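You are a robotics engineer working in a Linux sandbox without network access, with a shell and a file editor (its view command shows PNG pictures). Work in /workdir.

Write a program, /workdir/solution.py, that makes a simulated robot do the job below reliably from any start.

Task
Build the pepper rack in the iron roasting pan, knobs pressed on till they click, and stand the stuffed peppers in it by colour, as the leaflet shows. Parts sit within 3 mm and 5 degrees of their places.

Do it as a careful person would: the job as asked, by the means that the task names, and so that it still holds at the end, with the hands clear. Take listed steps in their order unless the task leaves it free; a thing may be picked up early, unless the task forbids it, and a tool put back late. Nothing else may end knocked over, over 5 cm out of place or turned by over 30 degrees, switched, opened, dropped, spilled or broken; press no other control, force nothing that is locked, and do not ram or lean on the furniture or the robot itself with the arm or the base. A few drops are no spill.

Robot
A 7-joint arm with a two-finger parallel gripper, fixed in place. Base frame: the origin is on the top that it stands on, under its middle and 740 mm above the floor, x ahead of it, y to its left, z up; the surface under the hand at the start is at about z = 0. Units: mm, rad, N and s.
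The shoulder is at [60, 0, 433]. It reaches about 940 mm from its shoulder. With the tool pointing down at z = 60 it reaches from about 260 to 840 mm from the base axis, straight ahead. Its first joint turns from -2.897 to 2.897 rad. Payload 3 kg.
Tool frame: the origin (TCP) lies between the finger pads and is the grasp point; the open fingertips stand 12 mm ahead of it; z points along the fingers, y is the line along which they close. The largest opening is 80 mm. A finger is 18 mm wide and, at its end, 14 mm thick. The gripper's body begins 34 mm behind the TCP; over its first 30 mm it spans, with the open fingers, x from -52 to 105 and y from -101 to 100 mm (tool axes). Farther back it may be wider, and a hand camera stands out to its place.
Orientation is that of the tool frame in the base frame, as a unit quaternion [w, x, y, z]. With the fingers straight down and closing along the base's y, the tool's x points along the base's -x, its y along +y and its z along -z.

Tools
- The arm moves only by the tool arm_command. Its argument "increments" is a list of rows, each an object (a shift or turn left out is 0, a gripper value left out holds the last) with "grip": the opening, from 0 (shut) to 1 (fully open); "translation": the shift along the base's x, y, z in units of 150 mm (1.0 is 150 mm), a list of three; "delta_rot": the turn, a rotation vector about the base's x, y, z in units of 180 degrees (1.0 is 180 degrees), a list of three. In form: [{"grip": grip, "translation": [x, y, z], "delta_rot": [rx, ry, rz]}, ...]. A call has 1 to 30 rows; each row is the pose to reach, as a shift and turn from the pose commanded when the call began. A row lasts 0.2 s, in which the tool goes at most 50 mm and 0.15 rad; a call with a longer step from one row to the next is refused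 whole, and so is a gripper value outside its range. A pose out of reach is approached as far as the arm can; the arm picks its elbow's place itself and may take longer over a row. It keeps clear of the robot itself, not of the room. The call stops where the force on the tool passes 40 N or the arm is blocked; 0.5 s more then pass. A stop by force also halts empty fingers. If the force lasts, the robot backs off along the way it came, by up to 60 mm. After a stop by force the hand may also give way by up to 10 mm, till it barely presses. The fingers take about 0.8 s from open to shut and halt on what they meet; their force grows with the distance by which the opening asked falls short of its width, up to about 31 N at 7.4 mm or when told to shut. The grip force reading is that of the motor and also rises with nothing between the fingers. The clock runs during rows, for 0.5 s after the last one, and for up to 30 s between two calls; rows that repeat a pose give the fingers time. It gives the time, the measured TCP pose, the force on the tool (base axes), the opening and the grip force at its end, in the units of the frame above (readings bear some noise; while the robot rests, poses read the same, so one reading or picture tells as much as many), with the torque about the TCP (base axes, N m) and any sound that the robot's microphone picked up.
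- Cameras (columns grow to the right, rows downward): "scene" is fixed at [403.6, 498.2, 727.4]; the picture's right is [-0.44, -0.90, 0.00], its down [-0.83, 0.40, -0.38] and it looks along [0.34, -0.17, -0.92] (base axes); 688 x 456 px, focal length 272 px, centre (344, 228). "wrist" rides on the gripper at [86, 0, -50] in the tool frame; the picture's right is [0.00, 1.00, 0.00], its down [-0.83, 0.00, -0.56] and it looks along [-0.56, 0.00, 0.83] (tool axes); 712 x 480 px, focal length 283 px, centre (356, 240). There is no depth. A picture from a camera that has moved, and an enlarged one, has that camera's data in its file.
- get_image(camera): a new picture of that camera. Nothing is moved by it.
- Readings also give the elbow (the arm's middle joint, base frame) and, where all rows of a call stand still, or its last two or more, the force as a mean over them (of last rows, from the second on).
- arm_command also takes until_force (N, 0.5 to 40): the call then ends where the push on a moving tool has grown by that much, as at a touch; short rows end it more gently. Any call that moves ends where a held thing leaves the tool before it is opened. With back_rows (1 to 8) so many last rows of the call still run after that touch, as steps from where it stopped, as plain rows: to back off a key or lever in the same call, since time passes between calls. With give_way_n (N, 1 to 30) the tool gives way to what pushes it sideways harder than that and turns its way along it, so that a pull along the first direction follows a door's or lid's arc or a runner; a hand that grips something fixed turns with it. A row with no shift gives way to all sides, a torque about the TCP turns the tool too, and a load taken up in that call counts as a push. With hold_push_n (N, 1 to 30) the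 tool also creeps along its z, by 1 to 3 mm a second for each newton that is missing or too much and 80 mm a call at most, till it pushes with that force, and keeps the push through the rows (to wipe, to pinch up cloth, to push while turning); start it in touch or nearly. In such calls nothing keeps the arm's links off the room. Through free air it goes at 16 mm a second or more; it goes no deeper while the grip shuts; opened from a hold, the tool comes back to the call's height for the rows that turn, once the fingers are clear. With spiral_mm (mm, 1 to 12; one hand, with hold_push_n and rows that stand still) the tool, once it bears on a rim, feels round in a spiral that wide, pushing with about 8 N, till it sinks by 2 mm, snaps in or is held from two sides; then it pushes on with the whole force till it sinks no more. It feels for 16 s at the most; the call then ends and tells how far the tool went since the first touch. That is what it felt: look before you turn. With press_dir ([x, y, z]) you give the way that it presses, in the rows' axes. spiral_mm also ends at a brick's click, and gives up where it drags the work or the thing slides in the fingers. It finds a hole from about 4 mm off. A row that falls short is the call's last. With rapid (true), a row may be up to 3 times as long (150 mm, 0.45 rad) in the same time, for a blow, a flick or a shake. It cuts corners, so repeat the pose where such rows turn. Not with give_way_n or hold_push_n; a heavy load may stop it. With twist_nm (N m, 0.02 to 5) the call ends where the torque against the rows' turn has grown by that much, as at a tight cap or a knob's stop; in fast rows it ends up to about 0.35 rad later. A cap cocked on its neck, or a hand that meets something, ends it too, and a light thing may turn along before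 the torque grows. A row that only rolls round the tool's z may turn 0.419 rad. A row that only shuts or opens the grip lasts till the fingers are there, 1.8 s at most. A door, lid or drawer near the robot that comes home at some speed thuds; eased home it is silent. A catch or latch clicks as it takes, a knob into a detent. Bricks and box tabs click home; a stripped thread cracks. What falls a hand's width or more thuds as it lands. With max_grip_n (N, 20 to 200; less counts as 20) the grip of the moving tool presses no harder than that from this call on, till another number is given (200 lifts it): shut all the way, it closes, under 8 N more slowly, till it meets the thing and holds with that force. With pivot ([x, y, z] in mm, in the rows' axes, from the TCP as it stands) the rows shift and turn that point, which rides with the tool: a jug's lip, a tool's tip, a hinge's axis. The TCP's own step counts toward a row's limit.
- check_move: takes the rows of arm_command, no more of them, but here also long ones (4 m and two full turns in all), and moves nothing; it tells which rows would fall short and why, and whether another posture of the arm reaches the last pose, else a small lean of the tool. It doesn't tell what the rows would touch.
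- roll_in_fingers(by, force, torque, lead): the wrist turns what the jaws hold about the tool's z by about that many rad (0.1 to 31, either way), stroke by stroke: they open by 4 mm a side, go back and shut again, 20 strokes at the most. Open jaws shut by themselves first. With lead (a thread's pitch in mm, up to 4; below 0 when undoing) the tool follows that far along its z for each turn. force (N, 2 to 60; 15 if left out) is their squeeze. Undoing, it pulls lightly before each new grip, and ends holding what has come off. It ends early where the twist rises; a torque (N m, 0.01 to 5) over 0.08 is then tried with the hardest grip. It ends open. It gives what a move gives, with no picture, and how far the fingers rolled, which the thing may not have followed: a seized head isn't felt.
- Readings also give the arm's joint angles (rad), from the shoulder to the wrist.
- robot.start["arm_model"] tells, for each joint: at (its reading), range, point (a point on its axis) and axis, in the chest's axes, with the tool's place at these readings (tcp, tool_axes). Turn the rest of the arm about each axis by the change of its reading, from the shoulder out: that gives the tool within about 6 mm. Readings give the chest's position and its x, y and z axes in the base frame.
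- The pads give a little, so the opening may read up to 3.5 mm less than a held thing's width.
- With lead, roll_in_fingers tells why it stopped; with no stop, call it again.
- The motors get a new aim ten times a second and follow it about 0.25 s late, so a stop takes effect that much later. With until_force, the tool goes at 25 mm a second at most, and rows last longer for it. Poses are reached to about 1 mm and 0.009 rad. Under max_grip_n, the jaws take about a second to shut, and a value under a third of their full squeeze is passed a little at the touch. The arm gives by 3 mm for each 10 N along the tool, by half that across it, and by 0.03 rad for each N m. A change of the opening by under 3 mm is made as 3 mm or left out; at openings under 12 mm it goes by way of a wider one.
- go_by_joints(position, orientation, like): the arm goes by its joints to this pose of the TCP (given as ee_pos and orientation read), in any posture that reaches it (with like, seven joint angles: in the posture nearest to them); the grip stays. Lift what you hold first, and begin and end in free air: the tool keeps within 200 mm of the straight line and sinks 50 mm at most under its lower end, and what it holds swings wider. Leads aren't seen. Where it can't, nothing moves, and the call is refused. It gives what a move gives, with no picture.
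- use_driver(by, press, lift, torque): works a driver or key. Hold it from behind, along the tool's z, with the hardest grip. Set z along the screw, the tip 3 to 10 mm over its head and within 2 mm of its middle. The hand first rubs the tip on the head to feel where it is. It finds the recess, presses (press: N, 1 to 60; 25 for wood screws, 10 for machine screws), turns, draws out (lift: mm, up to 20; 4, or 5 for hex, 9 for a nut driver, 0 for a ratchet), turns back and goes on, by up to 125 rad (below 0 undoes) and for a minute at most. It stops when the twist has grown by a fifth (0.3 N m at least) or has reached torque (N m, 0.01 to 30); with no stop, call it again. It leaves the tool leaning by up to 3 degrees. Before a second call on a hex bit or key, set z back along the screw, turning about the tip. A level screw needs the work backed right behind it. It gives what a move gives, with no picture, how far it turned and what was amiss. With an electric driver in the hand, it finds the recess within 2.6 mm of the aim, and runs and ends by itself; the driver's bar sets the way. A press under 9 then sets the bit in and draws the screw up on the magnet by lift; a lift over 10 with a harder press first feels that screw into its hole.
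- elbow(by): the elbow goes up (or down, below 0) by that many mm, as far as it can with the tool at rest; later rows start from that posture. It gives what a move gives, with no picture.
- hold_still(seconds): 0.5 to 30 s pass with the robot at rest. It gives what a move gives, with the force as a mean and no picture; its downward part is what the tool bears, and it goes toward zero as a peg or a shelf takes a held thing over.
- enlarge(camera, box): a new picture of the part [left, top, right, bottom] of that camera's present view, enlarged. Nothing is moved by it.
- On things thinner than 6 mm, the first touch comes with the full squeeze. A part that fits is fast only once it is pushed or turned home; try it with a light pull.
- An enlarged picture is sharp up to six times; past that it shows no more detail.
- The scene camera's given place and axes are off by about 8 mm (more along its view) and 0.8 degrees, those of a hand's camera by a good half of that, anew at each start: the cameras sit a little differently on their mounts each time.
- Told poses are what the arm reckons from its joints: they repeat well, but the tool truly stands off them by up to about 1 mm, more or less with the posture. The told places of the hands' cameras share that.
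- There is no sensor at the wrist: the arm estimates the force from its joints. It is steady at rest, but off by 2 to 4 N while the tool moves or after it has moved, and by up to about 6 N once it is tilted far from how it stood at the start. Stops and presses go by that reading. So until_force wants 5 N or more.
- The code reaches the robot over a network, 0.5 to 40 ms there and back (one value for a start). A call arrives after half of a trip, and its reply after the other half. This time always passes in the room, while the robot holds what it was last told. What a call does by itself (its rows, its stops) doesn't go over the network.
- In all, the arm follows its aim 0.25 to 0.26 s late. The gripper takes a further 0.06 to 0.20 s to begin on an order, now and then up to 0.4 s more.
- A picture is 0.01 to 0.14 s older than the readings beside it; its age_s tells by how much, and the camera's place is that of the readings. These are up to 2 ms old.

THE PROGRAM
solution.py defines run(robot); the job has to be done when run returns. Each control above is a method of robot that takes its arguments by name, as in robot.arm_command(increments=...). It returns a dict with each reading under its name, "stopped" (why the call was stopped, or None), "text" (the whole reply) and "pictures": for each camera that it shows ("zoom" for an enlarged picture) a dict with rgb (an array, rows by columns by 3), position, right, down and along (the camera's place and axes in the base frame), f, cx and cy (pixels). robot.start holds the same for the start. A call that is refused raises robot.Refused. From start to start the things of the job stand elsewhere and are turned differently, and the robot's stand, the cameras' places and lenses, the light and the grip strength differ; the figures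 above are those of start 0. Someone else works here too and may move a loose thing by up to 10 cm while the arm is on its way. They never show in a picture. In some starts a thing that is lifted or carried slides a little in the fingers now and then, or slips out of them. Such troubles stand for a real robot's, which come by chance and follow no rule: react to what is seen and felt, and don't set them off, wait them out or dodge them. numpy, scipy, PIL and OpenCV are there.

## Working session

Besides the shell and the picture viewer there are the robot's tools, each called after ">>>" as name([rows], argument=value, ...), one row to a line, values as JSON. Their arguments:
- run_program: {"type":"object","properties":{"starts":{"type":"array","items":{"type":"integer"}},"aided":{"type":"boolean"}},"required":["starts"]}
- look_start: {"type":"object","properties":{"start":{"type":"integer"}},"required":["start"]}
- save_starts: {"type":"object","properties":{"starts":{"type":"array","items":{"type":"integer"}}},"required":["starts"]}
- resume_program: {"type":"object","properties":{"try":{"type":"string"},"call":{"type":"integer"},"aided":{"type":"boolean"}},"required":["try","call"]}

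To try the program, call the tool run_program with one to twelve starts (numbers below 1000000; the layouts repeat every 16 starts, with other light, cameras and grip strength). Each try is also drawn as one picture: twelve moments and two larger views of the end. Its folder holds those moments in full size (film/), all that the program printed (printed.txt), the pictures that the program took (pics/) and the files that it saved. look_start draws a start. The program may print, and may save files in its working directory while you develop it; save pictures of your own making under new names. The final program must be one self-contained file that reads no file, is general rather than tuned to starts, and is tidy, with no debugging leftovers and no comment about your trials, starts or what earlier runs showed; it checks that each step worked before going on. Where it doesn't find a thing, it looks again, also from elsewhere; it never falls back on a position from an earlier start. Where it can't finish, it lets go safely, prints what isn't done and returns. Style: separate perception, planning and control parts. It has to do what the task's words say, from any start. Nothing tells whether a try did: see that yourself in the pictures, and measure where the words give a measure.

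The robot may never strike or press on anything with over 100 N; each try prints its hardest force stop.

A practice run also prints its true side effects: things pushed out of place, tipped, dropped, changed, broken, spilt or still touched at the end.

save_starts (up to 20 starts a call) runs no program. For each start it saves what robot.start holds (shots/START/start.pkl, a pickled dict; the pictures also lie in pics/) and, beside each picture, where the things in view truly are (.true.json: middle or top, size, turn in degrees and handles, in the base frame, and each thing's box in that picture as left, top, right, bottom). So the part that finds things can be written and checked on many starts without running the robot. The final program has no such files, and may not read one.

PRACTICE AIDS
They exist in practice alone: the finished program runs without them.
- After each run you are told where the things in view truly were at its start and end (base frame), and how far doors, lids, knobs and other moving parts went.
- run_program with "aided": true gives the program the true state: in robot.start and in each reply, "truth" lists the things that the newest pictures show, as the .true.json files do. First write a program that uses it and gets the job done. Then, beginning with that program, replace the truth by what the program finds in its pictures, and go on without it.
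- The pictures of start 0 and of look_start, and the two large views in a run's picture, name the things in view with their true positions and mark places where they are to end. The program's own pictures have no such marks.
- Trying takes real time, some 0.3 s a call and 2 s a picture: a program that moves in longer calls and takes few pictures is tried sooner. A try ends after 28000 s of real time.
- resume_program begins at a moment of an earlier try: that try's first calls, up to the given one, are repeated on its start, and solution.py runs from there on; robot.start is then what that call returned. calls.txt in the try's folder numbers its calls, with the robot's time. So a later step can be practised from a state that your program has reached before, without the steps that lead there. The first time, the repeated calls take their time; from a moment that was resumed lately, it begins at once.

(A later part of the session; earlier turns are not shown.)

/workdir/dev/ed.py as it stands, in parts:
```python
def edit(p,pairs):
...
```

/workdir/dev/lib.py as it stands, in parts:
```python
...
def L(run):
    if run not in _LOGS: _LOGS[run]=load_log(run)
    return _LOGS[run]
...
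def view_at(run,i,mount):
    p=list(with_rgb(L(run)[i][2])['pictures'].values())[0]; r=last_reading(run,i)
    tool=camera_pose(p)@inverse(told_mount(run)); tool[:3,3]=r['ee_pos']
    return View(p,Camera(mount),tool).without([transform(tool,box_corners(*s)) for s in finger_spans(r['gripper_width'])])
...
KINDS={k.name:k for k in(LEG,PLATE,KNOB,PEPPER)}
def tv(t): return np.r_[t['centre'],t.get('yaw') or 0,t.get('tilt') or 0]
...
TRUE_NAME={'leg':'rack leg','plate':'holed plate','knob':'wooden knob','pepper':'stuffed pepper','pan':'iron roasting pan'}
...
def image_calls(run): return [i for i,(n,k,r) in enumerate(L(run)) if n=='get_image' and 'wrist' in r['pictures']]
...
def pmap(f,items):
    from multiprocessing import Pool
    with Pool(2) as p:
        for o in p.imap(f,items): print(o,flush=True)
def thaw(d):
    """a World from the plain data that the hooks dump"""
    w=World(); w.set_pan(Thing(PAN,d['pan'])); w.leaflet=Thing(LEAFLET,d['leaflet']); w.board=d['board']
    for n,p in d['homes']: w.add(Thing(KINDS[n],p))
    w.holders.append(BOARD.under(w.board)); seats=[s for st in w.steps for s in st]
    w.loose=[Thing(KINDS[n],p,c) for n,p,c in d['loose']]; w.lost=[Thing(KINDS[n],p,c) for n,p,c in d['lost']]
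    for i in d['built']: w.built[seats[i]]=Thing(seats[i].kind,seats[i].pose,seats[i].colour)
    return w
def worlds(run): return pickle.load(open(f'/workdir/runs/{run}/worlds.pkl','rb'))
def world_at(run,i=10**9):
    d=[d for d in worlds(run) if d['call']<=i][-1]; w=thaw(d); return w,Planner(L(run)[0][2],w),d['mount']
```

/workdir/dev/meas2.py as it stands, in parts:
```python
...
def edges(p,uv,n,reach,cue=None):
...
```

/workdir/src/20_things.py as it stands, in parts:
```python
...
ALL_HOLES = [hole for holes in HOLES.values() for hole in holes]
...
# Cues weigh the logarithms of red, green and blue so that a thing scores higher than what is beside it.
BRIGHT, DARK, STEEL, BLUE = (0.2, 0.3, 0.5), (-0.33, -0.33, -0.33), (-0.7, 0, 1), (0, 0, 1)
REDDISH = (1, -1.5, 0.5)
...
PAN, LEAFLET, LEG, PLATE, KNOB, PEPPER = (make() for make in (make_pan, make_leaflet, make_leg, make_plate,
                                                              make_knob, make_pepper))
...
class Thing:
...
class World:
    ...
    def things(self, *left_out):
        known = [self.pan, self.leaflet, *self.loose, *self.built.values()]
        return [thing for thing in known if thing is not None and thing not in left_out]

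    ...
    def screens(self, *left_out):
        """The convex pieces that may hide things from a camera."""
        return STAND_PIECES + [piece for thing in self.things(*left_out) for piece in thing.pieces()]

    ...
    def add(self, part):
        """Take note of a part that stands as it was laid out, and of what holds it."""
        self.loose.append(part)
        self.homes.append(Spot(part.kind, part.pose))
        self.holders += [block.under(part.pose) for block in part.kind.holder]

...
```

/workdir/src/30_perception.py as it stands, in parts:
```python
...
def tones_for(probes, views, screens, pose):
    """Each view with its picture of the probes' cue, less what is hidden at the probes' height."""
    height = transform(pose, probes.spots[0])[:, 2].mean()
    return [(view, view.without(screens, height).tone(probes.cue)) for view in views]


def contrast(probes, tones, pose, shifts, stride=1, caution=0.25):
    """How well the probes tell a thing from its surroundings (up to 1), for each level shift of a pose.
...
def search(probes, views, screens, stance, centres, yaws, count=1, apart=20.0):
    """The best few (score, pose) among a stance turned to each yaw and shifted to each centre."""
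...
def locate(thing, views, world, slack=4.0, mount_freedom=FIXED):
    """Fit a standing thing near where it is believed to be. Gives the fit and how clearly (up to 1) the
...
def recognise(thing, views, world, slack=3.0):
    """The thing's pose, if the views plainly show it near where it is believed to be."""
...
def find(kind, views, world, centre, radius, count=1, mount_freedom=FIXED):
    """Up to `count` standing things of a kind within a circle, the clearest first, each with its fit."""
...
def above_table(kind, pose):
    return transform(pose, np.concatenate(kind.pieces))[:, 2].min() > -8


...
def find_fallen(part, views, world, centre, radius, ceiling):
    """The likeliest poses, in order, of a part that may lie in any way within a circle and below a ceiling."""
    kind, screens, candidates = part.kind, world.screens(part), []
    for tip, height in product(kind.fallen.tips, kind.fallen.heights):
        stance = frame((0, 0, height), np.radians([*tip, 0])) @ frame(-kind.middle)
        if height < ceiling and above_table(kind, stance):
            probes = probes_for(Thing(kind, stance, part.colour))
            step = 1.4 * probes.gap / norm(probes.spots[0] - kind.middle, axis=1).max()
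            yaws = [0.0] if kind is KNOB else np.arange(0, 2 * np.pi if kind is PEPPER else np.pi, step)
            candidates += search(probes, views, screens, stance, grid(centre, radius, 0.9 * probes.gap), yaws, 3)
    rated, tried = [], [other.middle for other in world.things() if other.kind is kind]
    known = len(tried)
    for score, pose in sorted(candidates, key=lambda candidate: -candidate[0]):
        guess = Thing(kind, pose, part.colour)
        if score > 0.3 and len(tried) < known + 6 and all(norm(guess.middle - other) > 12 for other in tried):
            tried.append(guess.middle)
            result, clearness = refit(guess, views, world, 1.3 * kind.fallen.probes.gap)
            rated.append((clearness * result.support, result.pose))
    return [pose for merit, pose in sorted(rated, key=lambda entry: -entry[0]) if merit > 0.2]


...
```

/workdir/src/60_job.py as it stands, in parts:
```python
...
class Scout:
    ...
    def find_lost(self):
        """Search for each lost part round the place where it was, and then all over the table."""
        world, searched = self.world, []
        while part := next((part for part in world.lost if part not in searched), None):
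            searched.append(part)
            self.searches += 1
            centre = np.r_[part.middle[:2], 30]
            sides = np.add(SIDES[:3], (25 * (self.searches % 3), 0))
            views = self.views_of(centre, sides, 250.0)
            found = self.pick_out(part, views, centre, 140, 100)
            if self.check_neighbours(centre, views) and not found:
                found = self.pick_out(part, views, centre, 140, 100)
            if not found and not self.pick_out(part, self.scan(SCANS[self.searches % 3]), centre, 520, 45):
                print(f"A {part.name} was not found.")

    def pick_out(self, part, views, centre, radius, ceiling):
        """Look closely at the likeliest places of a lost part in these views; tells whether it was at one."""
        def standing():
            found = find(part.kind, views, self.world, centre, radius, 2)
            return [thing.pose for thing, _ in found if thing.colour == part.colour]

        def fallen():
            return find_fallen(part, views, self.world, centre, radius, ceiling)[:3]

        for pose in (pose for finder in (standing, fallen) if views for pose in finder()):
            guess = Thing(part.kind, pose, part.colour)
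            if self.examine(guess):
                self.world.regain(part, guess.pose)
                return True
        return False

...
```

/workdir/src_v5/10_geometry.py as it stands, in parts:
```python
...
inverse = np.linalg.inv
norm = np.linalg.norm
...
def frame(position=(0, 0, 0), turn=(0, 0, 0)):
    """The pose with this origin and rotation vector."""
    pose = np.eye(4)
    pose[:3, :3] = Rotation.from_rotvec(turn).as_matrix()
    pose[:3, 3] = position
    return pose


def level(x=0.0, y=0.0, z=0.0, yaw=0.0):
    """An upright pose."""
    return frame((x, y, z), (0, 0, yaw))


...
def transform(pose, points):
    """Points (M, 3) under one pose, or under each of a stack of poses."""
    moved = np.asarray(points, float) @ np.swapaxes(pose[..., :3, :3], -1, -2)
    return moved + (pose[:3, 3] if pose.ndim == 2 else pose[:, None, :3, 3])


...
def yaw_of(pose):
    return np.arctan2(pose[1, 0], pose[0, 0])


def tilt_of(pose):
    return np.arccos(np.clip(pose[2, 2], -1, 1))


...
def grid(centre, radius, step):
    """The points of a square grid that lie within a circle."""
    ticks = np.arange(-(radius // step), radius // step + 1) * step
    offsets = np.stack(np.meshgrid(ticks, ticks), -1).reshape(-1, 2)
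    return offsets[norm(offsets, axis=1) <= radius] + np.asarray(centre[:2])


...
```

View /workdir/m0.png

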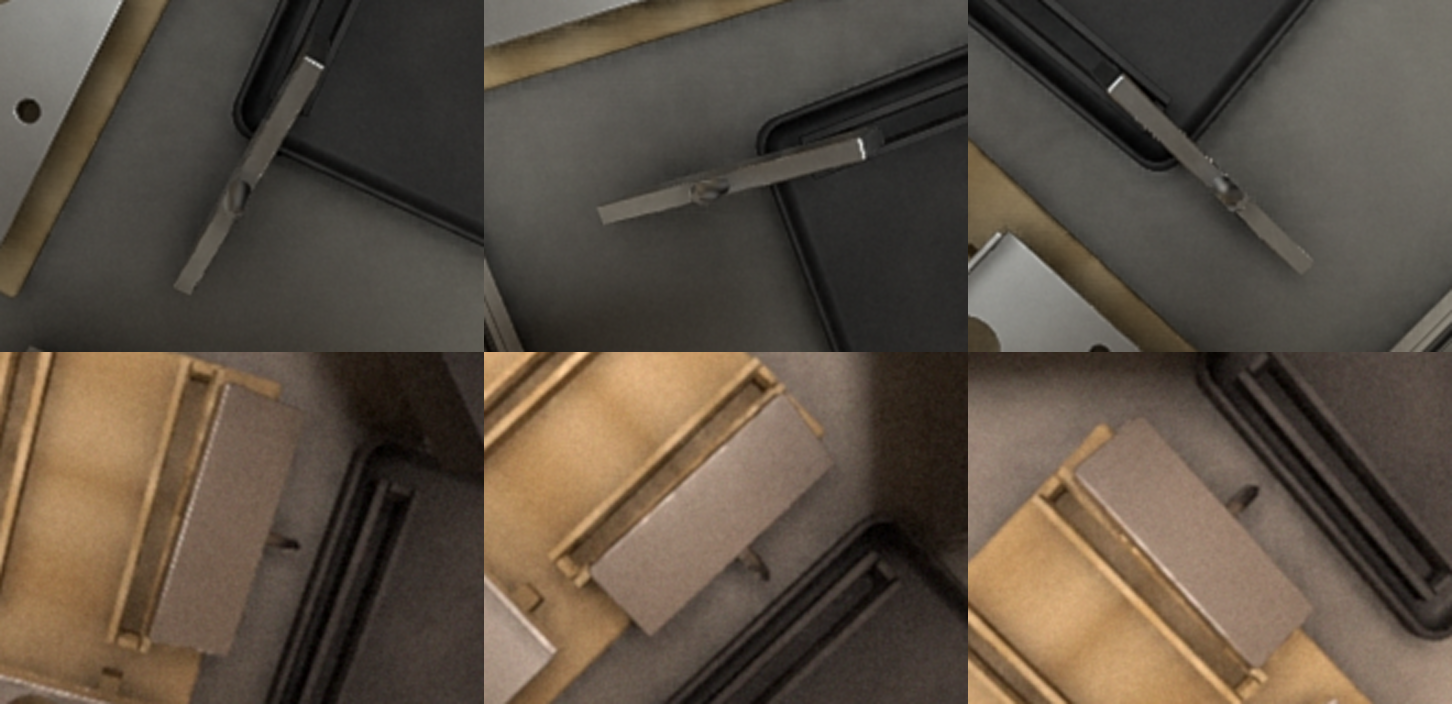

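```bash
cd /workdir && cat > dev/r6.py <<'EOF'
exec(open('/workdir/dev/lib.py').read())
import re
_refit=refit; TR=[]
def refit(part,views,world,slack):
    r,c=_refit(part,views,world,slack); TR.append((part.middle,transform(r.pose,part.kind.middle),r.evidence,r.support,c)); return r,c
def job(c):
    run,i,name,radius=c; TR.clear()
    idx=[j for j in image_calls(run) if j<=i][-(3 if radius<300 else 8):]
    w,pl,m=world_at(run,i); vs=[view_at(run,j,m) for j in idx]; kind=KINDS[name]
    ts=[tv(t) for j in range(i-3,i+12) for t in L(run)[j][2].get('truth') or [] if t['name']==TRUE_NAME[name]]
    known=[p for p in w.things() if p.kind is kind and any(norm(p.middle-t[:3])<4 for t in ts)]
    w.loose=[p for p in w.loose if p.kind is not kind or p in known]
    ts=[t for t in ts if all(norm(p.middle-t[:3])>4 for p in known)]
    if not ts: return f'{run} {i} no truth'
    t=ts[-1]; t0=time.time()
    found=find_fallen(Thing(kind,level()),vs,w,t[:3]+(20,-15,0),radius,100 if radius<300 else 33)
    e=[round(norm(transform(p,kind.middle)-t[:3])) for p in found[:3]]
    good=[(k,round(x[2]),round(float(x[3]),2),round(float(x[4]),2)) for k,x in enumerate(TR) if norm(x[1]-t[:3])<7]
    bad=sorted((round(x[2]) for x in TR if norm(x[1]-t[:3])>25),reverse=True)[:3]
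    return f'{run} {i} {t} {e} {time.time()-t0:.0f}s n{len(TR)} good {good[:2]} bad {bad}'
cases=[]
for d in sorted(glob.glob('runs/02[0-9]_*')):
    run=os.path.basename(d)
    for name in sys.argv[1:]:
        ms=re.findall(r'\[(\d+)\] fallen (?:\w+ )?%s 140'%name,open(d+'/out.txt').read())
        if os.path.exists(d+'/worlds.pkl'):
            for m in ms[:3 if run=='022_start110' else 1]:
                if int(m)>worlds(run)[0]['call']: cases.append((run,int(m),name,140))
pmap(job,cases)
EOF
python - <<'EOF'
exec(open('dev/ed.py').read())
edit('src/30_perception.py',[
('if score > 0.3 and len(tried) < known + 6 and','if score > 0.2 and len(tried) < known + 20 and'),
('rated.append((clearness * result.support, result.pose))\n    return [pose for merit, pose in sorted(rated, key=lambda entry: -entry[0]) if merit > 0.2]',
 'rated.append((result.evidence * (clearness > 0.15), result.pose))\n    return [pose for merit, pose in sorted(rated, key=lambda entry: -entry[0]) if merit > 15]'),
])
EOF
OMP_NUM_THREADS=1 python dev/r6.py leg knob plate pepper 2>&1 | tail -32 | cut -c1-170
```

```text
020_start1 150 [ 138. -194.   14.   45.  112.] [3, 3, 97] 15s n20 good [(10, 256, 0.81, 0.59), (16, 253, 0.8, 0.59)] bad [90, 80, 73]
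020_start11 104 [275.  67.   4. -91.  90.] [1, 1, 5] 15s n20 good [(0, 236, 0.91, 0.89), (1, 236, 0.91, 0.89)] bad [87, 85, 77]
020_start3 72 [ 441. -204.   24.  134.   91.] [1, 1, 1] 16s n20 good [(0, 215, 0.98, 0.82), (1, 215, 0.98, 0.82)] bad [104, 98, 85]
multiprocessing.pool.RemoteTraceback: 
"""
Traceback (most recent call last):
  File "/workdir/dev/r6.py", line 16, in job
    found=find_fallen(Thing(kind,level()),vs,w,t[:3]+(20,-15,0),radius,100 if radius<300 else 33)
  File "/workdir/src/30_perception.py", line 347, in find_fallen
    probes = probes_for(Thing(kind, stance, part.colour))
  File "/workdir/src/30_perception.py", line 317, in probes_for
    probes.cue = probes.cue or SKIN_CUES[part.colour]
                               ~~~~~~~~~^^^^^^^^^^^^^
KeyError: None
"""

The above exception was the direct cause of the following exception:

Traceback (most recent call last):
  File "/workdir/dev/r6.py", line 29, in <module>
    pmap(job,cases)
    ~~~~^^^^^^^^^^^
  File "<string>", line 131, in pmap
KeyError: None
```

```bash
cd /workdir && sed -i "s/find_fallen(Thing(kind,level())/find_fallen(Thing(kind,level(),COL.get((run,i)))/; s/^cases=\[\]/cases=[]; COL={(os.path.basename(d),int(a)):b for d in glob.glob('runs\/02*_*') for a,b in re.findall(r'\\\\[(\\\\d+)\\\\] fallen (\\\\w+) pepper',open(d+'\/out.txt').read())}/" dev/r6.py && OMP_NUM_THREADS=1 python dev/r6.py leg knob plate pepper 2>&1 | tail -32 | cut -c1-170
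```

```text
020_start1 150 [ 138. -194.   14.   45.  112.] [3, 3, 97] 18s n20 good [(10, 256, 0.81, 0.59), (16, 253, 0.8, 0.59)] bad [90, 80, 73]
020_start11 104 [275.  67.   4. -91.  90.] [1, 1, 5] 17s n20 good [(0, 236, 0.91, 0.89), (1, 236, 0.91, 0.89)] bad [87, 85, 77]
020_start3 72 [ 441. -204.   24.  134.   91.] [1, 1, 1] 16s n20 good [(0, 215, 0.98, 0.82), (1, 215, 0.98, 0.82)] bad [104, 98, 85]
020_start7 413 [504. -10.  48.  99.  85.] [4, 4, 4] 11s n20 good [(0, 238, 0.87, 0.83), (1, 237, 0.87, 0.83)] bad [34, 21, -2]
022_start109 272 [532. 136.  55. 144.  49.] [1, 2, 50] 10s n7 good [(0, 151, 0.92, 0.88), (1, 92, 0.63, 0.88)] bad [100, 75, 68]
022_start110 72 [ 274. -240.   46. -135.   19.] [100, 106, 83] 15s n20 good [] bad [111, 96, 89]
022_start110 205 [ 308. -265.   39. -137.   10.] [81, 96, 102] 13s n20 good [] bad [55, 49, 45]
022_start110 254 [ 308. -265.   39. -137.   10.] [63, 104, 108] 15s n20 good [] bad [56, 39, 30]
022_start111 105 [215.  20.  18. -97.  79.] [1, 1, 1] 17s n20 good [(0, 180, 0.75, 0.9), (2, 180, 0.75, 0.9)] bad [97, 94, 77]
022_start113 263 no truth
022_start115 88 [  68. -241.   19.   45.  106.] [1, 1, 1] 16s n18 good [(0, 223, 0.68, 0.91), (1, 223, 0.68, 0.91)] bad [126, 115, 109]
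023_start127 138 [262. 293.  35. -89.   0.] [1, 33, 28] 18s n20 good [(0, 211, 0.86, 0.89)] bad [131, 131, 92]
```

```bash
cd /workdir && cat > dev/r8.py <<'EOF'
exec(open('/workdir/dev/lib.py').read())
for run,i,t,tips in (('022_start110',72,(274,-240,46,-135),(19,-19)),('022_start110',205,(308,-265,39,-137),(10,-10))):
    idx=[j for j in image_calls(run) if j<=i][-3:]; w,pl,m=world_at(run,i); vs=[view_at(run,j,m) for j in idx]
    w.loose=[p for p in w.loose if p.kind is not LEG]
    best=max((refit(Thing(LEG,level(*t[:3],np.radians(t[3]))@frame(turn=(np.radians(a),0,0))@frame(-LEG.middle)),vs,w,4) for a in tips),key=lambda r:r[0].evidence)
    print(best[0].evidence,best[0].support,best[1],transform(best[0].pose,LEG.middle),np.degrees(tilt_of(best[0].pose)))
    for cue in (STEEL,(-0.5,0,1),(-0.3,0,1),BRIGHT):
        p=copy.copy(LEG.probes); p.cue=cue; P=best[0].pose
        s=contrast(p,tones_for(p,vs,w.screens(),P),P,np.zeros((1,2)))[0]
        c=[]
        for a in (0,16,-16):
            for h in (34,44):
                st=frame((0,0,h),np.radians([a,0,0]))@frame(-LEG.middle)
                if above_table(LEG,st): c+=search(p,vs,w.screens(),st,grid(np.add(t[:2],(20,-15)),140,3.2),np.arange(0,np.pi,0.09),3)
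        c.sort(key=lambda x:-x[0]); print('  ',cue,round(s,2),[(round(float(a),2),round(norm(transform(b,LEG.middle)-t[:3]))) for a,b in c[:9]])
EOF
OMP_NUM_THREADS=1 python dev/r8.py 2>&1 | tail -32 | cut -c1-200
```

```text
205.83117516250655 0.8697916666666666 0.4644697629488431 [ 273.73 -239.15   48.41] 19.683533955682368
   (-0.7, 0, 1) 0.46 [(0.71, 111), (0.66, 113), (0.65, 118), (0.62, 123), (0.61, 109), (0.6, 127), (0.59, 121), (0.58, 119), (0.57, 105)]
   (-0.5, 0, 1) 0.69 [(0.8, 111), (0.75, 113), (0.74, 118), (0.73, 12), (0.71, 111), (0.7, 2), (0.69, 123), (0.69, 127), (0.66, 105)]
   (-0.3, 0, 1) 0.78 [(0.82, 111), (0.81, 12), (0.78, 3), (0.77, 113), (0.77, 118), (0.75, 111), (0.71, 2), (0.7, 2), (0.7, 123)]
   (0.2, 0.3, 0.5) 0.85 [(0.87, 12), (0.85, 3), (0.83, 111), (0.78, 118), (0.77, 113), (0.77, 111), (0.77, 5), (0.76, 58), (0.76, 61)]
84.52264577963435 0.8361581920903954 -0.3336521693638393 [ 306.2  -268.26   35.4 ] 9.002120755720949
   (-0.7, 0, 1) -0.33 [(0.57, 109), (0.55, 65), (0.55, 100), (0.54, 65), (0.54, 93), (0.53, 96), (0.53, 76), (0.52, 105), (0.49, 35)]
   (-0.5, 0, 1) -0.25 [(0.63, 72), (0.63, 93), (0.62, 96), (0.62, 65), (0.61, 96), (0.61, 100), (0.61, 76), (0.6, 109), (0.58, 68)]
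   (-0.3, 0, 1) -0.16 [(0.66, 93), (0.65, 76), (0.65, 96), (0.64, 96), (0.64, 65), (0.63, 65), (0.63, 92), (0.61, 68), (0.61, 59)]
   (0.2, 0.3, 0.5) 0.03 [(0.68, 93), (0.67, 96), (0.67, 76), (0.66, 96), (0.64, 65), (0.64, 92), (0.64, 65), (0.63, 68), (0.63, 89)]
```

```bash
cd /workdir && cat > dev/r9.py <<'EOF'
exec(open('/workdir/dev/lib.py').read())
def job(run):
    W=worlds(run)[0]; idx=image_calls(run)[8:13]; vs=[view_at(run,i,W['mount']) for i in idx]; w=thaw(W)
    legs=[p for p in w.loose if p.kind is LEG]; w.loose=[p for p in w.loose if p.kind is PLATE]; s=run
    for cue in ((-0.7,0,1),(-0.5,0,1)):
        LEG.probes.cue=LEG.edges[0].cue=cue; LEG.least_merit=0.1
        f=find(LEG,vs,w,w.loose[0].middle,260,4); out=[]
        for t,r in f:
            c=locate(t,vs,w,1)[1]; out.append('%s%.2f'%('' if min(norm(t.middle-l.middle) for l in legs)<1.5 else 'x',c*r.support))
        s+=' | '+' '.join(out)
    return s
pmap(job,sorted(os.path.basename(p) for p in glob.glob('runs/02[13]_*')))
EOF
OMP_NUM_THREADS=1 python dev/r9.py 2>&1 | tail -22 | cut -c1-120
```

```text
021_start100 | 0.68 0.56 x0.19 | 0.68 0.58 x0.23
021_start101 | 0.85 0.83 x0.47 | 0.88 0.84 x0.47
021_start102 | 0.73 0.72 x0.15 | 0.76 0.73 x0.15 x0.13
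021_start103 | 0.83 0.66 x0.16 | 0.83 0.68 x0.19
021_start104 | 0.71 0.65 x0.14 x0.10 | 0.71 0.67 x0.16 x0.10
021_start105 | 0.74 0.71 x0.13 | 0.74 0.74 x0.14
021_start106 | 0.78 0.73 x0.12 x0.10 | 0.79 0.74 x0.14 x0.11
021_start107 | 0.88 0.84 x0.36 | 0.87 0.85 x0.37 x0.17
021_start96 | 0.70 0.70 x0.22 x0.15 | 0.72 0.70 x0.22 x0.19
021_start97 | 0.79 0.78 x0.30 x0.23 | 0.80 0.80 x0.24
021_start98 | 0.84 0.70 x0.21 x0.11 | 0.87 0.66 x0.23
021_start99 | 0.87 0.79 x0.18 | 0.89 0.79 x0.18
023_start124 | 0.81 0.80 x0.26 | 0.82 0.80 x0.30
023_start125 | 0.76 0.71 x0.25 x0.11 | 0.79 0.71 x0.26 x0.12
023_start126 | 0.80 0.79 x0.19 | 0.82 0.80 x0.29
023_start127 | 0.90 0.80 | 0.89 0.82
023_start128 | 0.72 0.68 x0.26 x0.25 | 0.72 0.71 x0.30 x0.25
023_start129 | 0.80 0.80 x0.29 x0.19 | 0.83 0.81 x0.30 x0.22
023_start130 | 0.81 0.65 x0.24 x0.15 | 0.83 0.62 x0.21 x0.17
023_start131 | 0.87 0.80 x0.11 | 0.88 0.80 x0.12
```

```bash
cd /workdir && python - <<'EOF'
exec(open('dev/ed.py').read())
edit('src/20_things.py',[('(-0.7, 0, 1), (0, 0, 1)','(-0.5, 0, 1), (0, 0, 1)')])
edit('src/60_job.py',[
('centre, 520, 45)','centre, 520, 33)'),
('''        def standing():
''','''        def unmoved():
            pose = recognise(part, views, self.world, 6)
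            return [] if pose is None else [pose]

        def standing():
'''),
('for finder in (standing, fallen) if views','for finder in (unmoved, standing, fallen) if views'),
])
EOF
OMP_NUM_THREADS=1 python dev/r6.py leg 2>&1 | tail -32 | cut -c1-170; ./mk.sh dev/hooks.py dev/spy.py
```

```text
020_start1 150 [ 138. -194.   14.   45.  112.] [3, 3, 97] 16s n20 good [(4, 256, 0.81, 0.69), (10, 253, 0.8, 0.69)] bad [90, 80, 75]
020_start11 104 [275.  67.   4. -91.  90.] [1, 1, 5] 15s n20 good [(0, 236, 0.91, 0.92), (1, 235, 0.91, 0.92)] bad [100, 97, 87]
020_start3 72 [ 441. -204.   24.  134.   91.] [1, 1, 1] 15s n20 good [(0, 215, 0.98, 0.89), (1, 215, 0.98, 0.89)] bad [104, 44, 40]
022_start110 72 [ 274. -240.   46. -135.   19.] [21, 106, 81] 15s n20 good [] bad [96, 92, 84]
022_start110 205 [ 308. -265.   39. -137.   10.] [70, 96, 153] 13s n20 good [] bad [55, 49, 49]
022_start110 254 [ 308. -265.   39. -137.   10.] [63, 124, 137] 13s n20 good [] bad [56, 56, 50]
022_start111 105 [215.  20.  18. -97.  79.] [1, 1, 1] 16s n20 good [(0, 180, 0.75, 0.92), (2, 180, 0.75, 0.92)] bad [98, 97, 76]
022_start115 88 [  68. -241.   19.   45.  106.] [1, 1, 1] 16s n20 good [(0, 223, 0.68, 0.91), (1, 223, 0.68, 0.91)] bad [126, 115, 109]
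023_start127 138 [262. 293.  35. -89.   0.] [1, 19, 22] 15s n20 good [(0, 211, 0.86, 0.9)] bad [113, 112, 92]
2084 solution.py
```

>>> run_program(starts=[127,130,140,142,136,137], aided=true)

```text
start 127: the program ran to its end; ended at 556 s after 476 calls; force stops 0; side effects: none; picture: runs/024_start127/film.png
truly, at the start (base frame, mm): iron roasting pan middle [264.0, 178.0, 10.0], turned -89.0 degrees; rack leg middle [215.0, -27.0, 38.0], turned -89.0 degrees; rack leg middle [216.0, -97.0, 38.0], turned -89.0 degrees; holed plate middle [366.0, -129.0, 29.0], turned -89.0 degrees; stuffed pepper middle [230.0, 549.0, 40.0], turned -90.0 degrees; stuffed pepper middle [286.0, 493.0, 40.0], turned -90.0 degrees; stuffed pepper middle [286.0, 381.0, 40.0], turned -90.0 degrees; stuffed pepper middle [342.0, 437.0, 40.0], turned -90.0 degrees; stuffed pepper middle [230.0, 493.0, 40.0], turned -90.0 degrees; stuffed pepper middle [230.0, 381.0, 40.0], turned -90.0 degrees; stuffed pepper middle [342.0, 549.0, 40.0], turned -90.0 degrees; stuffed pepper middle [286.0, 437.0, 40.0], turned -90.0 degrees; stuffed pepper middle [230.0, 437.0, 40.0], turned -90.0 degrees; stuffed pepper middle [286.0, 549.0, 40.0], turned -90.0 degrees; stuffed pepper middle [342.0, 381.0, 40.0], turned -90.0 degrees; wooden knob middle [245.0, -170.0, 24.0], turned 1.0 degrees
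truly, at the end (base frame, mm): iron roasting pan middle [264.0, 178.0, 10.0], turned -89.0 degrees; rack leg middle [266.0, 64.0, 35.0], turned -89.0 degrees; holed plate middle [265.0, 178.0, 52.0], turned -89.0 degrees; stuffed pepper middle [222.0, 103.0, 40.0], turned -165.0 degrees; stuffed pepper middle [308.0, 253.0, 40.0], turned -149.0 degrees; stuffed pepper middle [220.0, 253.0, 40.0], turned -150.0 degrees; stuffed pepper middle [309.0, 105.0, 40.0], turned -149.0 degrees; stuffed pepper middle [221.0, 203.0, 40.0], turned -135.0 degrees; stuffed pepper middle [309.0, 204.0, 40.0], turned -135.0 degrees; stuffed pepper middle [221.0, 154.0, 40.0], turned -149.0 degrees; stuffed pepper middle [309.0, 154.0, 40.0], turned -120.0 degrees; stuffed pepper middle [264.0, 228.0, 40.0], turned -90.0 degrees; stuffed pepper middle [265.0, 179.0, 40.0], turned -90.0 degrees; stuffed pepper middle [267.0, 129.0, 40.0], turned -105.0 degrees; wooden knob middle [266.0, 64.0, 64.0], turned 62.0 degrees; wooden knob middle [264.0, 292.0, 64.0], turned -74.0 degrees
cpu 56 calls 477 [475] The rack is built and the peppers stand in it.

start 130: the program ran to its end; ended at 664 s after 550 calls; force stops 0; side effects: none; picture: runs/024_start130/film.png
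truly, at the start (base frame, mm): iron roasting pan middle [396.0, 0.0, 10.0], turned -141.0 degrees; rack leg middle [217.0, -113.0, 38.0], turned -138.0 degrees; rack leg middle [165.0, -160.0, 38.0], turned -138.0 degrees; holed plate middle [239.0, -295.0, 29.0], turned -138.0 degrees; stuffed pepper middle [622.0, 296.0, 40.0], turned -135.0 degrees; stuffed pepper middle [622.0, 217.0, 40.0], turned -135.0 degrees; stuffed pepper middle [542.0, 138.0, 40.0], turned -135.0 degrees; stuffed pepper middle [622.0, 138.0, 40.0], turned -135.0 degrees; stuffed pepper middle [582.0, 257.0, 40.0], turned -135.0 degrees; stuffed pepper middle [503.0, 177.0, 40.0], turned -135.0 degrees; stuffed pepper middle [701.0, 217.0, 40.0], turned -135.0 degrees; stuffed pepper middle [582.0, 177.0, 40.0], turned -135.0 degrees; stuffed pepper middle [542.0, 217.0, 40.0], turned -135.0 degrees; stuffed pepper middle [661.0, 257.0, 40.0], turned -135.0 degrees; stuffed pepper middle [582.0, 98.0, 40.0], turned -135.0 degrees; wooden knob middle [105.0, -225.0, 24.0], turned -76.0 degrees
truly, at the end (base frame, mm): iron roasting pan middle [396.0, 0.0, 10.0], turned -141.0 degrees; holed plate middle [397.0, 0.0, 52.0], turned -141.0 degrees; stuffed pepper middle [312.0, -13.0, 40.0], turned 144.0 degrees; stuffed pepper middle [429.0, 82.0, 40.0], turned -16.0 degrees; stuffed pepper middle [483.0, 13.0, 40.0], turned 159.0 degrees; stuffed pepper middle [365.0, -82.0, 40.0], turned 164.0 degrees; stuffed pepper middle [444.0, -20.0, 40.0], turned 173.0 degrees; stuffed pepper middle [404.0, -50.0, 40.0], turned 174.0 degrees; stuffed pepper middle [350.0, 18.0, 40.0], turned 159.0 degrees; stuffed pepper middle [389.0, 50.0, 40.0], turned 174.0 degrees; stuffed pepper middle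 [398.0, 0.0, 40.0], turned -141.0 degrees; stuffed pepper middle [436.0, 32.0, 40.0], turned -126.0 degrees; stuffed pepper middle [358.0, -31.0, 40.0], turned -142.0 degrees; wooden knob middle [308.0, -71.0, 64.0], turned -22.0 degrees; wooden knob middle [485.0, 72.0, 64.0], turned 34.0 degrees; rack leaflet middle [631.0, -196.0, 133.0], turned -135.0 degrees
cpu 82 calls 551 [549] The rack is built and the peppers stand in it.

start 140: the program ran to its end; ended at 604 s after 520 calls; force stops 0; side effects: none; picture: runs/024_start140/film.png
truly, at the start (base frame, mm): iron roasting pan middle [336.0, -136.0, 10.0], turned -132.0 degrees; rack leg middle [114.0, -220.0, 38.0], turned -135.0 degrees; rack leg middle [64.0, -269.0, 38.0], turned -135.0 degrees; holed plate middle [146.0, -400.0, 29.0], turned -135.0 degrees; stuffed pepper middle [516.0, 190.0, 40.0], turned -135.0 degrees; stuffed pepper middle [516.0, 111.0, 40.0], turned -135.0 degrees; stuffed pepper middle [436.0, 32.0, 40.0], turned -135.0 degrees; stuffed pepper middle [515.0, 32.0, 40.0], turned -135.0 degrees; stuffed pepper middle [476.0, 151.0, 40.0], turned -135.0 degrees; stuffed pepper middle [397.0, 71.0, 40.0], turned -135.0 degrees; stuffed pepper middle [595.0, 111.0, 40.0], turned -135.0 degrees; stuffed pepper middle [476.0, 71.0, 40.0], turned -135.0 degrees; stuffed pepper middle [436.0, 111.0, 40.0], turned -135.0 degrees; stuffed pepper middle [555.0, 151.0, 40.0], turned -135.0 degrees; stuffed pepper middle [476.0, -8.0, 40.0], turned -135.0 degrees; wooden knob middle [44.0, -323.0, 24.0], turned 47.0 degrees
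truly, at the end (base frame, mm): iron roasting pan middle [336.0, -136.0, 10.0], turned -132.0 degrees; rack leg middle [261.0, -221.0, 35.0], turned -131.0 degrees; holed plate middle [337.0, -135.0, 52.0], turned -132.0 degrees; stuffed pepper middle [420.0, -108.0, 40.0], turned 153.0 degrees; stuffed pepper middle [353.0, -51.0, 40.0], turned 169.0 degrees; stuffed pepper middle [320.0, -222.0, 40.0], turned -177.0 degrees; stuffed pepper middle [253.0, -164.0, 40.0], turned -177.0 degrees; stuffed pepper middle [386.0, -147.0, 40.0], turned -177.0 degrees; stuffed pepper middle [286.0, -126.0, 40.0], turned -177.0 degrees; stuffed pepper middle [321.0, -88.0, 40.0], turned 169.0 degrees; stuffed pepper middle [353.0, -185.0, 40.0], turned -177.0 degrees; stuffed pepper middle [371.0, -99.0, 40.0], turned -132.0 degrees; stuffed pepper middle [303.0, -174.0, 40.0], turned -177.0 degrees; stuffed pepper middle [338.0, -136.0, 40.0], turned -131.0 degrees; wooden knob middle [261.0, -221.0, 64.0], turned 110.0 degrees; wooden knob middle [412.0, -51.0, 64.0], turned 110.0 degrees
cpu 60 calls 521 [177] Setback: the fingers did not get hold of the knob.|[519] The rack is built and the peppers stand in it.

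start 142: the program ran to its end; ended at 598 s after 518 calls; force stops 0; side effects: none; picture: runs/024_start142/film.png
truly, at the start (base frame, mm): iron roasting pan middle [281.0, -91.0, 10.0], turned -130.0 degrees; rack leg middle [114.0, -220.0, 38.0], turned -135.0 degrees; rack leg middle [64.0, -269.0, 38.0], turned -135.0 degrees; holed plate middle [146.0, -400.0, 29.0], turned -135.0 degrees; stuffed pepper middle [515.0, 190.0, 40.0], turned -135.0 degrees; stuffed pepper middle [515.0, 111.0, 40.0], turned -135.0 degrees; stuffed pepper middle [436.0, 32.0, 40.0], turned -135.0 degrees; stuffed pepper middle [515.0, 32.0, 40.0], turned -135.0 degrees; stuffed pepper middle [476.0, 151.0, 40.0], turned -135.0 degrees; stuffed pepper middle [397.0, 71.0, 40.0], turned -135.0 degrees; stuffed pepper middle [595.0, 111.0, 40.0], turned -135.0 degrees; stuffed pepper middle [476.0, 71.0, 40.0], turned -135.0 degrees; stuffed pepper middle [436.0, 111.0, 40.0], turned -135.0 degrees; stuffed pepper middle [555.0, 151.0, 40.0], turned -135.0 degrees; stuffed pepper middle [476.0, -8.0, 40.0], turned -135.0 degrees; wooden knob middle [15.0, -319.0, 24.0], turned 45.0 degrees
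truly, at the end (base frame, mm): iron roasting pan middle [281.0, -91.0, 10.0], turned -130.0 degrees; rack leg middle [208.0, -178.0, 35.0], turned -130.0 degrees; holed plate middle [281.0, -91.0, 52.0], turned -130.0 degrees; stuffed pepper middle [200.0, -120.0, 40.0], turned 155.0 degrees; stuffed pepper middle [296.0, -5.0, 40.0], turned 170.0 degrees; stuffed pepper middle [365.0, -63.0, 40.0], turned -175.0 degrees; stuffed pepper middle [268.0, -177.0, 40.0], turned -175.0 degrees; stuffed pepper middle [332.0, -100.0, 40.0], turned -175.0 degrees; stuffed pepper middle [299.0, -139.0, 40.0], turned -160.0 degrees; stuffed pepper middle [232.0, -82.0, 40.0], turned -175.0 degrees; stuffed pepper middle [264.0, -45.0, 40.0], turned -175.0 degrees; stuffed pepper middle [314.0, -53.0, 40.0], turned -130.0 degrees; stuffed pepper middle [249.0, -129.0, 40.0], turned -176.0 degrees; stuffed pepper middle [282.0, -92.0, 40.0], turned -130.0 degrees; wooden knob middle [355.0, -4.0, 64.0], turned 161.0 degrees; wooden knob middle [208.0, -178.0, 64.0], turned -141.0 degrees
cpu 59 calls 519 [184] Setback: the knob is not where it was.|[517] The rack is built and the peppers stand in it.

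start 136: the program ran to its end; ended at 594 s after 473 calls; force stops 0; side effects: none; picture: runs/024_start136/film.png
truly, at the start (base frame, mm): iron roasting pan middle [555.0, 148.0, 10.0], turned -136.0 degrees; rack leg middle [357.0, 29.0, 38.0], turned -137.0 degrees; rack leg middle [306.0, -19.0, 38.0], turned -137.0 degrees; holed plate middle [383.0, -152.0, 29.0], turned -137.0 degrees; stuffed pepper middle [763.0, 438.0, 40.0], turned -135.0 degrees; stuffed pepper middle [763.0, 358.0, 40.0], turned -135.0 degrees; stuffed pepper middle [684.0, 279.0, 40.0], turned -135.0 degrees; stuffed pepper middle [763.0, 279.0, 40.0], turned -135.0 degrees; stuffed pepper middle [723.0, 398.0, 40.0], turned -135.0 degrees; stuffed pepper middle [644.0, 319.0, 40.0], turned -135.0 degrees; stuffed pepper middle [842.0, 358.0, 40.0], turned -135.0 degrees; stuffed pepper middle [723.0, 319.0, 40.0], turned -135.0 degrees; stuffed pepper middle [684.0, 358.0, 40.0], turned -135.0 degrees; stuffed pepper middle [803.0, 398.0, 40.0], turned -135.0 degrees; stuffed pepper middle [723.0, 240.0, 40.0], turned -135.0 degrees; wooden knob middle [255.0, -67.0, 24.0], turned 43.0 degrees
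truly, at the end (base frame, mm): iron roasting pan middle [555.0, 148.0, 10.0], turned -136.0 degrees; holed plate middle [555.0, 148.0, 52.0], turned -136.0 degrees; stuffed pepper middle [640.0, 169.0, 40.0], turned 14.0 degrees; stuffed pepper middle [580.0, 232.0, 40.0], turned 44.0 degrees; stuffed pepper middle [533.0, 65.0, 40.0], turned -31.0 degrees; stuffed pepper middle [471.0, 128.0, 40.0], turned 164.0 degrees; stuffed pepper middle [604.0, 133.0, 40.0], turned 179.0 degrees; stuffed pepper middle [543.0, 197.0, 40.0], turned 179.0 degrees; stuffed pepper middle [507.0, 162.0, 40.0], turned 149.0 degrees; stuffed pepper middle [568.0, 100.0, 40.0], turned 179.0 degrees; stuffed pepper middle [591.0, 183.0, 40.0], turned -136.0 degrees; stuffed pepper middle [519.0, 113.0, 40.0], turned 59.0 degrees; stuffed pepper middle [555.0, 148.0, 40.0], turned -121.0 degrees; wooden knob middle [474.0, 69.0, 64.0], turned 72.0 degrees; wooden knob middle [638.0, 226.0, 64.0], turned 106.0 degrees; rack leaflet middle [805.0, 21.0, 133.0], turned -129.0 degrees
cpu 57 calls 474 [472] The rack is built and the peppers stand in it.

start 137: the program ran to its end; ended at 616 s after 509 calls; force stops 0; side effects: none; picture: runs/024_start137/film.png
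truly, at the start (base frame, mm): iron roasting pan middle [542.0, 134.0, 10.0], turned -141.0 degrees; rack leg middle [350.0, 44.0, 38.0], turned -135.0 degrees; rack leg middle [301.0, -6.0, 38.0], turned -135.0 degrees; holed plate middle [381.0, -137.0, 29.0], turned -135.0 degrees; stuffed pepper middle [763.0, 438.0, 40.0], turned -135.0 degrees; stuffed pepper middle [763.0, 359.0, 40.0], turned -135.0 degrees; stuffed pepper middle [684.0, 279.0, 40.0], turned -135.0 degrees; stuffed pepper middle [763.0, 279.0, 40.0], turned -135.0 degrees; stuffed pepper middle [723.0, 398.0, 40.0], turned -135.0 degrees; stuffed pepper middle [644.0, 319.0, 40.0], turned -135.0 degrees; stuffed pepper middle [842.0, 359.0, 40.0], turned -135.0 degrees; stuffed pepper middle [723.0, 319.0, 40.0], turned -135.0 degrees; stuffed pepper middle [684.0, 359.0, 40.0], turned -135.0 degrees; stuffed pepper middle [803.0, 398.0, 40.0], turned -135.0 degrees; stuffed pepper middle [723.0, 240.0, 40.0], turned -135.0 degrees; wooden knob middle [263.0, -76.0, 24.0], turned -24.0 degrees
truly, at the end (base frame, mm): iron roasting pan middle [543.0, 134.0, 10.0], turned -141.0 degrees; holed plate middle [543.0, 134.0, 52.0], turned -141.0 degrees; stuffed pepper middle [628.0, 146.0, 40.0], turned 174.0 degrees; stuffed pepper middle [573.0, 215.0, 40.0], turned -111.0 degrees; stuffed pepper middle [511.0, 53.0, 40.0], turned 144.0 degrees; stuffed pepper middle [455.0, 120.0, 40.0], turned -21.0 degrees; stuffed pepper middle [533.0, 183.0, 40.0], turned 174.0 degrees; stuffed pepper middle [551.0, 84.0, 40.0], turned -6.0 degrees; stuffed pepper middle [496.0, 152.0, 40.0], turned -36.0 degrees; stuffed pepper middle [589.0, 115.0, 40.0], turned 174.0 degrees; stuffed pepper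 middle [582.0, 165.0, 40.0], turned -111.0 degrees; stuffed pepper middle [503.0, 102.0, 40.0], turned 54.0 degrees; stuffed pepper middle [543.0, 134.0, 40.0], turned -126.0 degrees; wooden knob middle [631.0, 206.0, 64.0], turned -58.0 degrees; wooden knob middle [454.0, 62.0, 64.0], turned 170.0 degrees; rack leaflet middle [799.0, 33.0, 133.0], turned -135.0 degrees
cpu 62 calls 510 [142] Setback: the knob is not where it was.|[508] The rack is built and the peppers stand in it.
```

```bash
cd /workdir && OMP_NUM_THREADS=1 python dev/p2.py 024 | head -11 | cut -c1-200; for s in 140 142 137; do grep -v "  pan " runs/024_start$s/out.txt | grep -B2 -A4 "Setback" | cut -c1-150; echo; done; grep -h "  pan " runs/024*/out.txt | awk '{k=$NF; if(k!="kept"&&k!="NO")k="upd"; n[$3" "k]++} END{for(k in n)print k,n[k]}'
```

```text
start127 first [-0.7  0.5] plate [0. 1.] belief [-0.9  1.1] peppers [-0.6  1. ] rot 0.1 scatter [0.6 0.6] max 2.7
start130 first [-0.8  0.1] plate [-0.8  0.6] belief [-1.2  0.1] peppers [-0.8  0.8] rot -0.1 scatter [0.7 0.6] max 2.2
start136 first [-0.4  0.7] plate [0. 0.] belief [-1.   0.8] peppers [-0.5  0.2] rot 0.1 scatter [0.6 0.4] max 1.7
start137 first [ 0.3 -0.1] plate [0. 0.] belief [0.6 0.3] peppers [ 0.9 -0.2] rot -0.6 scatter [0.7 0.4] max 2.2
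start140 first [-0.1  0.8] plate [-1.4  0.1] belief [0.1 1.4] peppers [-0.2  0.8] rot 0.3 scatter [0.8 0.5] max 2.0
start142 first [-0.  -0.5] plate [0. 0.] belief [0.4 0.1] peppers [-0.3  0.9] rot 0.3 scatter [0.5 0.6] max 2.1
lean | vs pan | vs plate | seen | tool at seat (heading frame)
-5 5 26 [ 0.38 -0.06  0.16 -0.37 -0.23 -0.02  0.02  0.11  0.  ] sd [0.83 0.97 0.66 0.95 0.61 0.54 0.6  0.51 0.2 ]
-15 -5 16 [ 0.9   0.29  0.36 -0.04  0.02  0.05  0.14 -0.02 -0.01] sd [0.49 0.53 0.54 0.92 0.52 0.51 0.37 0.28 0.2 ]
-28 -15 12 [ 0.36  0.5   0.12  0.33 -0.08  0.35  0.09  0.13 -0.16] sd [0.85 0.81 0.83 1.08 0.53 0.55 0.43 0.39 0.28]
-50 -28 12 [ 0.81 -0.07  0.6  -0.21  0.14 -0.04  0.23  0.07 -0.01] sd [0.84 0.7  0.65 0.87 0.42 0.48 0.5  0.54 0.18]
[172] TAKE knob 0.1 [6.0, -0.0, 0.0] [-3.0, -0.0] [0.0, 0.0, 25.0]  203.6
[173]  see knob sup 0.96 clear 0.75 doubt 0.06 [-0.1, -0.5] 0.0
[177] Setback: the fingers did not get hold of the knob.
[199]  see knob sup 0.12 clear 0.00 doubt 0.54 [-2.2, -7.2] 0.0
[199] find knob 1 of 2 ['[102, -401, 8]'] | [(1.0, 0.88, 102, -401)]
[208]  refit knob sup 0.98 clear 0.80 doubt 0.16 ev 146 [102, -401, 25] az0 tilt0 3
[208]  see knob sup 1.00 clear 0.88 doubt 0.11 [-0.2, -0.2] 0.0

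[183] TAKE knob 1.0 [-7.0, -24.0, 0.0] [6.0, -24.0] [0.0, 0.0, 25.0]  214.0
[184]  see knob sup 0.03 clear 0.06 doubt 0.96 [-4.2, -1.5] 0.0
[184] Setback: the knob is not where it was.
[209]  see knob sup 0.20 clear 0.01 doubt 0.50 [0.1, 0.2] 0.0
[209] find knob 1 of 2 ['[-29, -381, 8]'] | [(0.98, 0.85, -29, -381)]
[218]  refit knob sup 0.99 clear 0.85 doubt 0.17 ev 146 [-29, -381, 25] az0 tilt0 3
[218]  see knob sup 0.98 clear 0.85 doubt 0.12 [-0.1, 0.0] 0.0

[141] TAKE knob 2.0 [0.0, -36.0, 0.0] [5.0, -36.0] [0.0, 0.0, 25.0]  166.4
[142]  see knob sup 0.15 clear 0.01 doubt 0.17 [3.5, 3.3] 0.0
[142] Setback: the knob is not where it was.
[165]  see knob sup 0.27 clear -0.14 doubt 0.40 [6.3, 0.7] 0.0
[165] find knob 1 of 2 ['[206, -74, 8]'] | [(1.0, 0.77, 206, -74)]
[176]  refit knob sup 0.97 clear 0.79 doubt 0.16 ev 134 [205, -73, 24] az0 tilt0 3
[176]  see knob sup 0.98 clear 0.80 doubt 0.13 [0.5, -0.1] 0.0

3 upd 10
1 upd 154
1 kept 26
```

```bash
cd /workdir && cat > dev/p3.py <<'EOF'
exec(open('/workdir/dev/lib.py').read())
for a in sys.argv[1:]:
  rows=[]
  for run in sorted(os.path.basename(p) for p in glob.glob(f'/workdir/runs/{a}_*')):
    log=L(run); fin=[t for n,k,r in log[-14:] for t in r.get('truth') or []]; W=worlds(run)
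    if len(W[-1]['built'])<15: continue
    pan=tv([t for t in fin if 'roasting' in t['name']][-1]); plate=tv([t for t in fin if 'holed' in t['name']][-1])
    P=level(*pan[:2],0,yaw_of(W[0]['pan'])); peps={}
    for t in fin:
        if t['name']=='stuffed pepper':
            q=transform(inverse(P),tv(t)[:3])[:2]; s=min(ALL_HOLES,key=lambda s:norm(q-s)); peps[s]=q-s
    R=level(yaw=-np.arctan2(pan[1],pan[0]-60))[:2,:2]; mean=P[:2,:2]@np.mean(list(peps.values()),0)
    b=np.mean([d['pan'][:2,3] for d in W if len(d['built'])>=6],0)
    st=[tv(t) for t in log[0][2]['truth']]+[tv(t) for n,k,r in log[:40] for t in r.get('truth') or []]
    e={n:np.mean([level(yaw=-np.arctan2(p[1,3],p[0,3]-60))[:2,:2]@min((p[:2,3]-t[:2] for t in st),key=norm) for m,p in W[0]['homes'] if m==n],0) for n in('leg','plate','pepper')}
    rows.append(np.r_[R@(W[0]['pan'][:2,3]-pan[:2]),R@(plate-pan)[:2],R@(b-pan[:2]),R@mean,e['leg'],e['plate'],e['pepper']])
  rows=np.array(rows); print(a,len(rows),'pan est | plate | belief | peppers | survey leg, plate, pepper'); print(rows.mean(0)); print(rows.std(0))
EOF
OMP_NUM_THREADS=1 python dev/p3.py 021 023 024 | cut -c1-200
```

```text
021 12 pan est | plate | belief | peppers | survey leg, plate, pepper
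[-0.15  0.13 -0.02  0.14  0.07  0.31  0.17  0.24  0.21 -0.2   0.09 -0.49 -0.09  0.18]
[0.63 0.49 0.94 0.72 0.96 0.68 1.15 0.55 0.29 0.3  0.44 1.08 0.32 0.56]
023 7 pan est | plate | belief | peppers | survey leg, plate, pepper
[-0.05  0.09 -0.07  0.08  0.04  0.32 -0.02  0.28  0.32 -0.35 -0.1   0.08 -0.07  0.12]
[0.35 0.44 0.94 0.63 0.77 0.82 1.06 0.52 0.26 0.31 0.49 0.66 0.48 0.56]
024 6 pan est | plate | belief | peppers | survey leg, plate, pepper
[ 0.38  0.04  0.37  0.11  0.75 -0.18  0.62 -0.08  0.44 -0.31  0.22 -0.23  0.04  0.04]
[0.55 0.28 0.4  0.6  0.73 0.42 0.71 0.09 0.4  0.3  0.27 0.69 0.57 0.5 ]
```

```bash
cd /workdir && cat > dev/p4.py <<'EOF'
exec(open('/workdir/dev/lib.py').read())
import re
def job(run):
    txt=open(f'/workdir/runs/{run}/out.txt').read(); ms=re.findall(r'\[(\d+)\]  refit plate.*, 5[0-3]\]',txt)
    if not ms: return None
    i=int(ms[-1]); idx=[j for j in range(i-14,i+1) if L(run)[j][0] in('enlarge','get_image')][-3:]
    w,pl,m=world_at(run,i-1); vs=[view_at(run,j,m) for j in idx]; w.loose=[p for p in w.loose if p.kind is not PLATE]
    plate=Thing(PLATE,w.steps[1][0].pose); r,_=refit(plate,vs,w,5); plate.pose=r.pose; w.loose.append(plate)
    q,_=locate(w.pan,vs,w,3)
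    fin=[t for n,k,x in L(run)[-14:] for t in x.get('truth') or []]
    pan=tv([t for t in fin if 'roasting' in t['name']][-1]); pt=tv([t for t in fin if 'holed' in t['name']][-1])
    R=level(yaw=-np.arctan2(pan[1],pan[0]-60))[:2,:2]
    return np.r_[q.support,q.doubt,q.evidence,R@(q.pose[:2,3]-pan[:2]),R@(r.pose[:2,3]-pt[:2]),R@((r.pose-q.pose)[:2,3]-(pt-pan)[:2]),R@((r.pose-w.pan.pose)[:2,3]-(pt-pan)[:2])]
from multiprocessing import Pool
with Pool(2) as p: a=np.array([x for x in p.map(job,sorted(os.path.basename(p) for p in glob.glob('runs/02[134]_*'))) if x is not None])
print('sup doubt ev | pan err | plate err | offset err same views | offset err vs belief'); print(len(a)); print(a.mean(0)); print(a.std(0)); print(a.min(0)); print(a.max(0))
EOF
OMP_NUM_THREADS=1 python dev/p4.py | cut -c1-200
```

```text
sup doubt ev | pan err | plate err | offset err same views | offset err vs belief
25
[ 0.64 14.75 14.39  0.16  0.3   0.1   0.28 -0.07 -0.01 -0.04  0.03]
[ 0.48  6.21 13.88  0.73  0.69  0.77  0.97  1.09  0.8   1.09  0.78]
[ 0.    0.44  0.   -0.84 -0.92 -1.21 -2.12 -2.63 -1.52 -2.56 -1.53]
[ 1.   20.   41.3   2.63  2.03  1.91  3.11  1.85  1.96  1.85  1.96]
```

```bash
cd /workdir && cat > dev/p4.py <<'EOF'
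exec(open('/workdir/dev/lib.py').read())
import re
def job(run):
    txt=open(f'/workdir/runs/{run}/out.txt').read(); ms=re.findall(r'\[(\d+)\]  refit plate.*, 5[0-3]\]',txt)
    if not ms: return None
    i=int(ms[-1]); idx=[j for j in range(i-14,i+1) if L(run)[j][0] in('enlarge','get_image')][-3:]
    w,pl,m=world_at(run,i-1); vs=[view_at(run,j,m) for j in idx]; w.loose=[p for p in w.loose if p.kind is not PLATE]
    plate=Thing(PLATE,w.steps[1][0].pose); r,_=refit(plate,vs,w,5); q,_=locate(plate,vs,w,3)
    g=lambda rs,n:tv([t for _,k,x in rs for t in x.get('truth') or [] if n in t['name']][-1])
    pan,p0,p1=g(L(run)[:i+1],'roasting'),g(L(run)[:i+1],'holed'),g(L(run),'holed')
    R=level(yaw=-np.arctan2(pan[1],pan[0]-60))[:2,:2]
    return np.r_[R@(p0-pan)[:2],R@(p1-p0)[:2],R@(r.pose[:2,3]-p0[:2]),r.pose[2,3]-45,R@(q.pose[:2,3]-p0[:2]),R@(w.pan.pose[:2,3]-pan[:2]),R@((r.pose-w.pan.pose)[:2,3]-(p1-pan)[:2])]
from multiprocessing import Pool
with Pool(2) as p: a=np.array([x for x in p.map(job,sorted(os.path.basename(p) for p in glob.glob('runs/02[134]_*'))) if x is not None])
print('plate vs pan | moved later | refit err xyz | level fit err | pan err | offset err'); print(len(a)); print(a.mean(0)); print(a.std(0)); print(a.min(0)); print(a.max(0))
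EOF
OMP_NUM_THREADS=1 python dev/p4.py | cut -c1-200
```

```text
plate vs pan | moved later | refit err xyz | level fit err | pan err | offset err
25
[ 0.02  0.25  0.07 -0.15  0.17  0.14  0.27  0.19  0.14  0.17  0.24 -0.08  0.04]
[0.52 0.74 0.69 0.76 0.44 0.46 0.28 0.45 0.46 0.75 0.68 1.07 0.78]
[-1.21 -1.21 -1.56 -1.65 -0.83 -0.78 -0.39 -0.86 -0.81 -1.05 -0.79 -2.56 -1.53]
[1.31 1.34 1.9  1.94 0.78 1.45 0.65 0.83 1.46 2.56 2.12 1.85 1.96]
```

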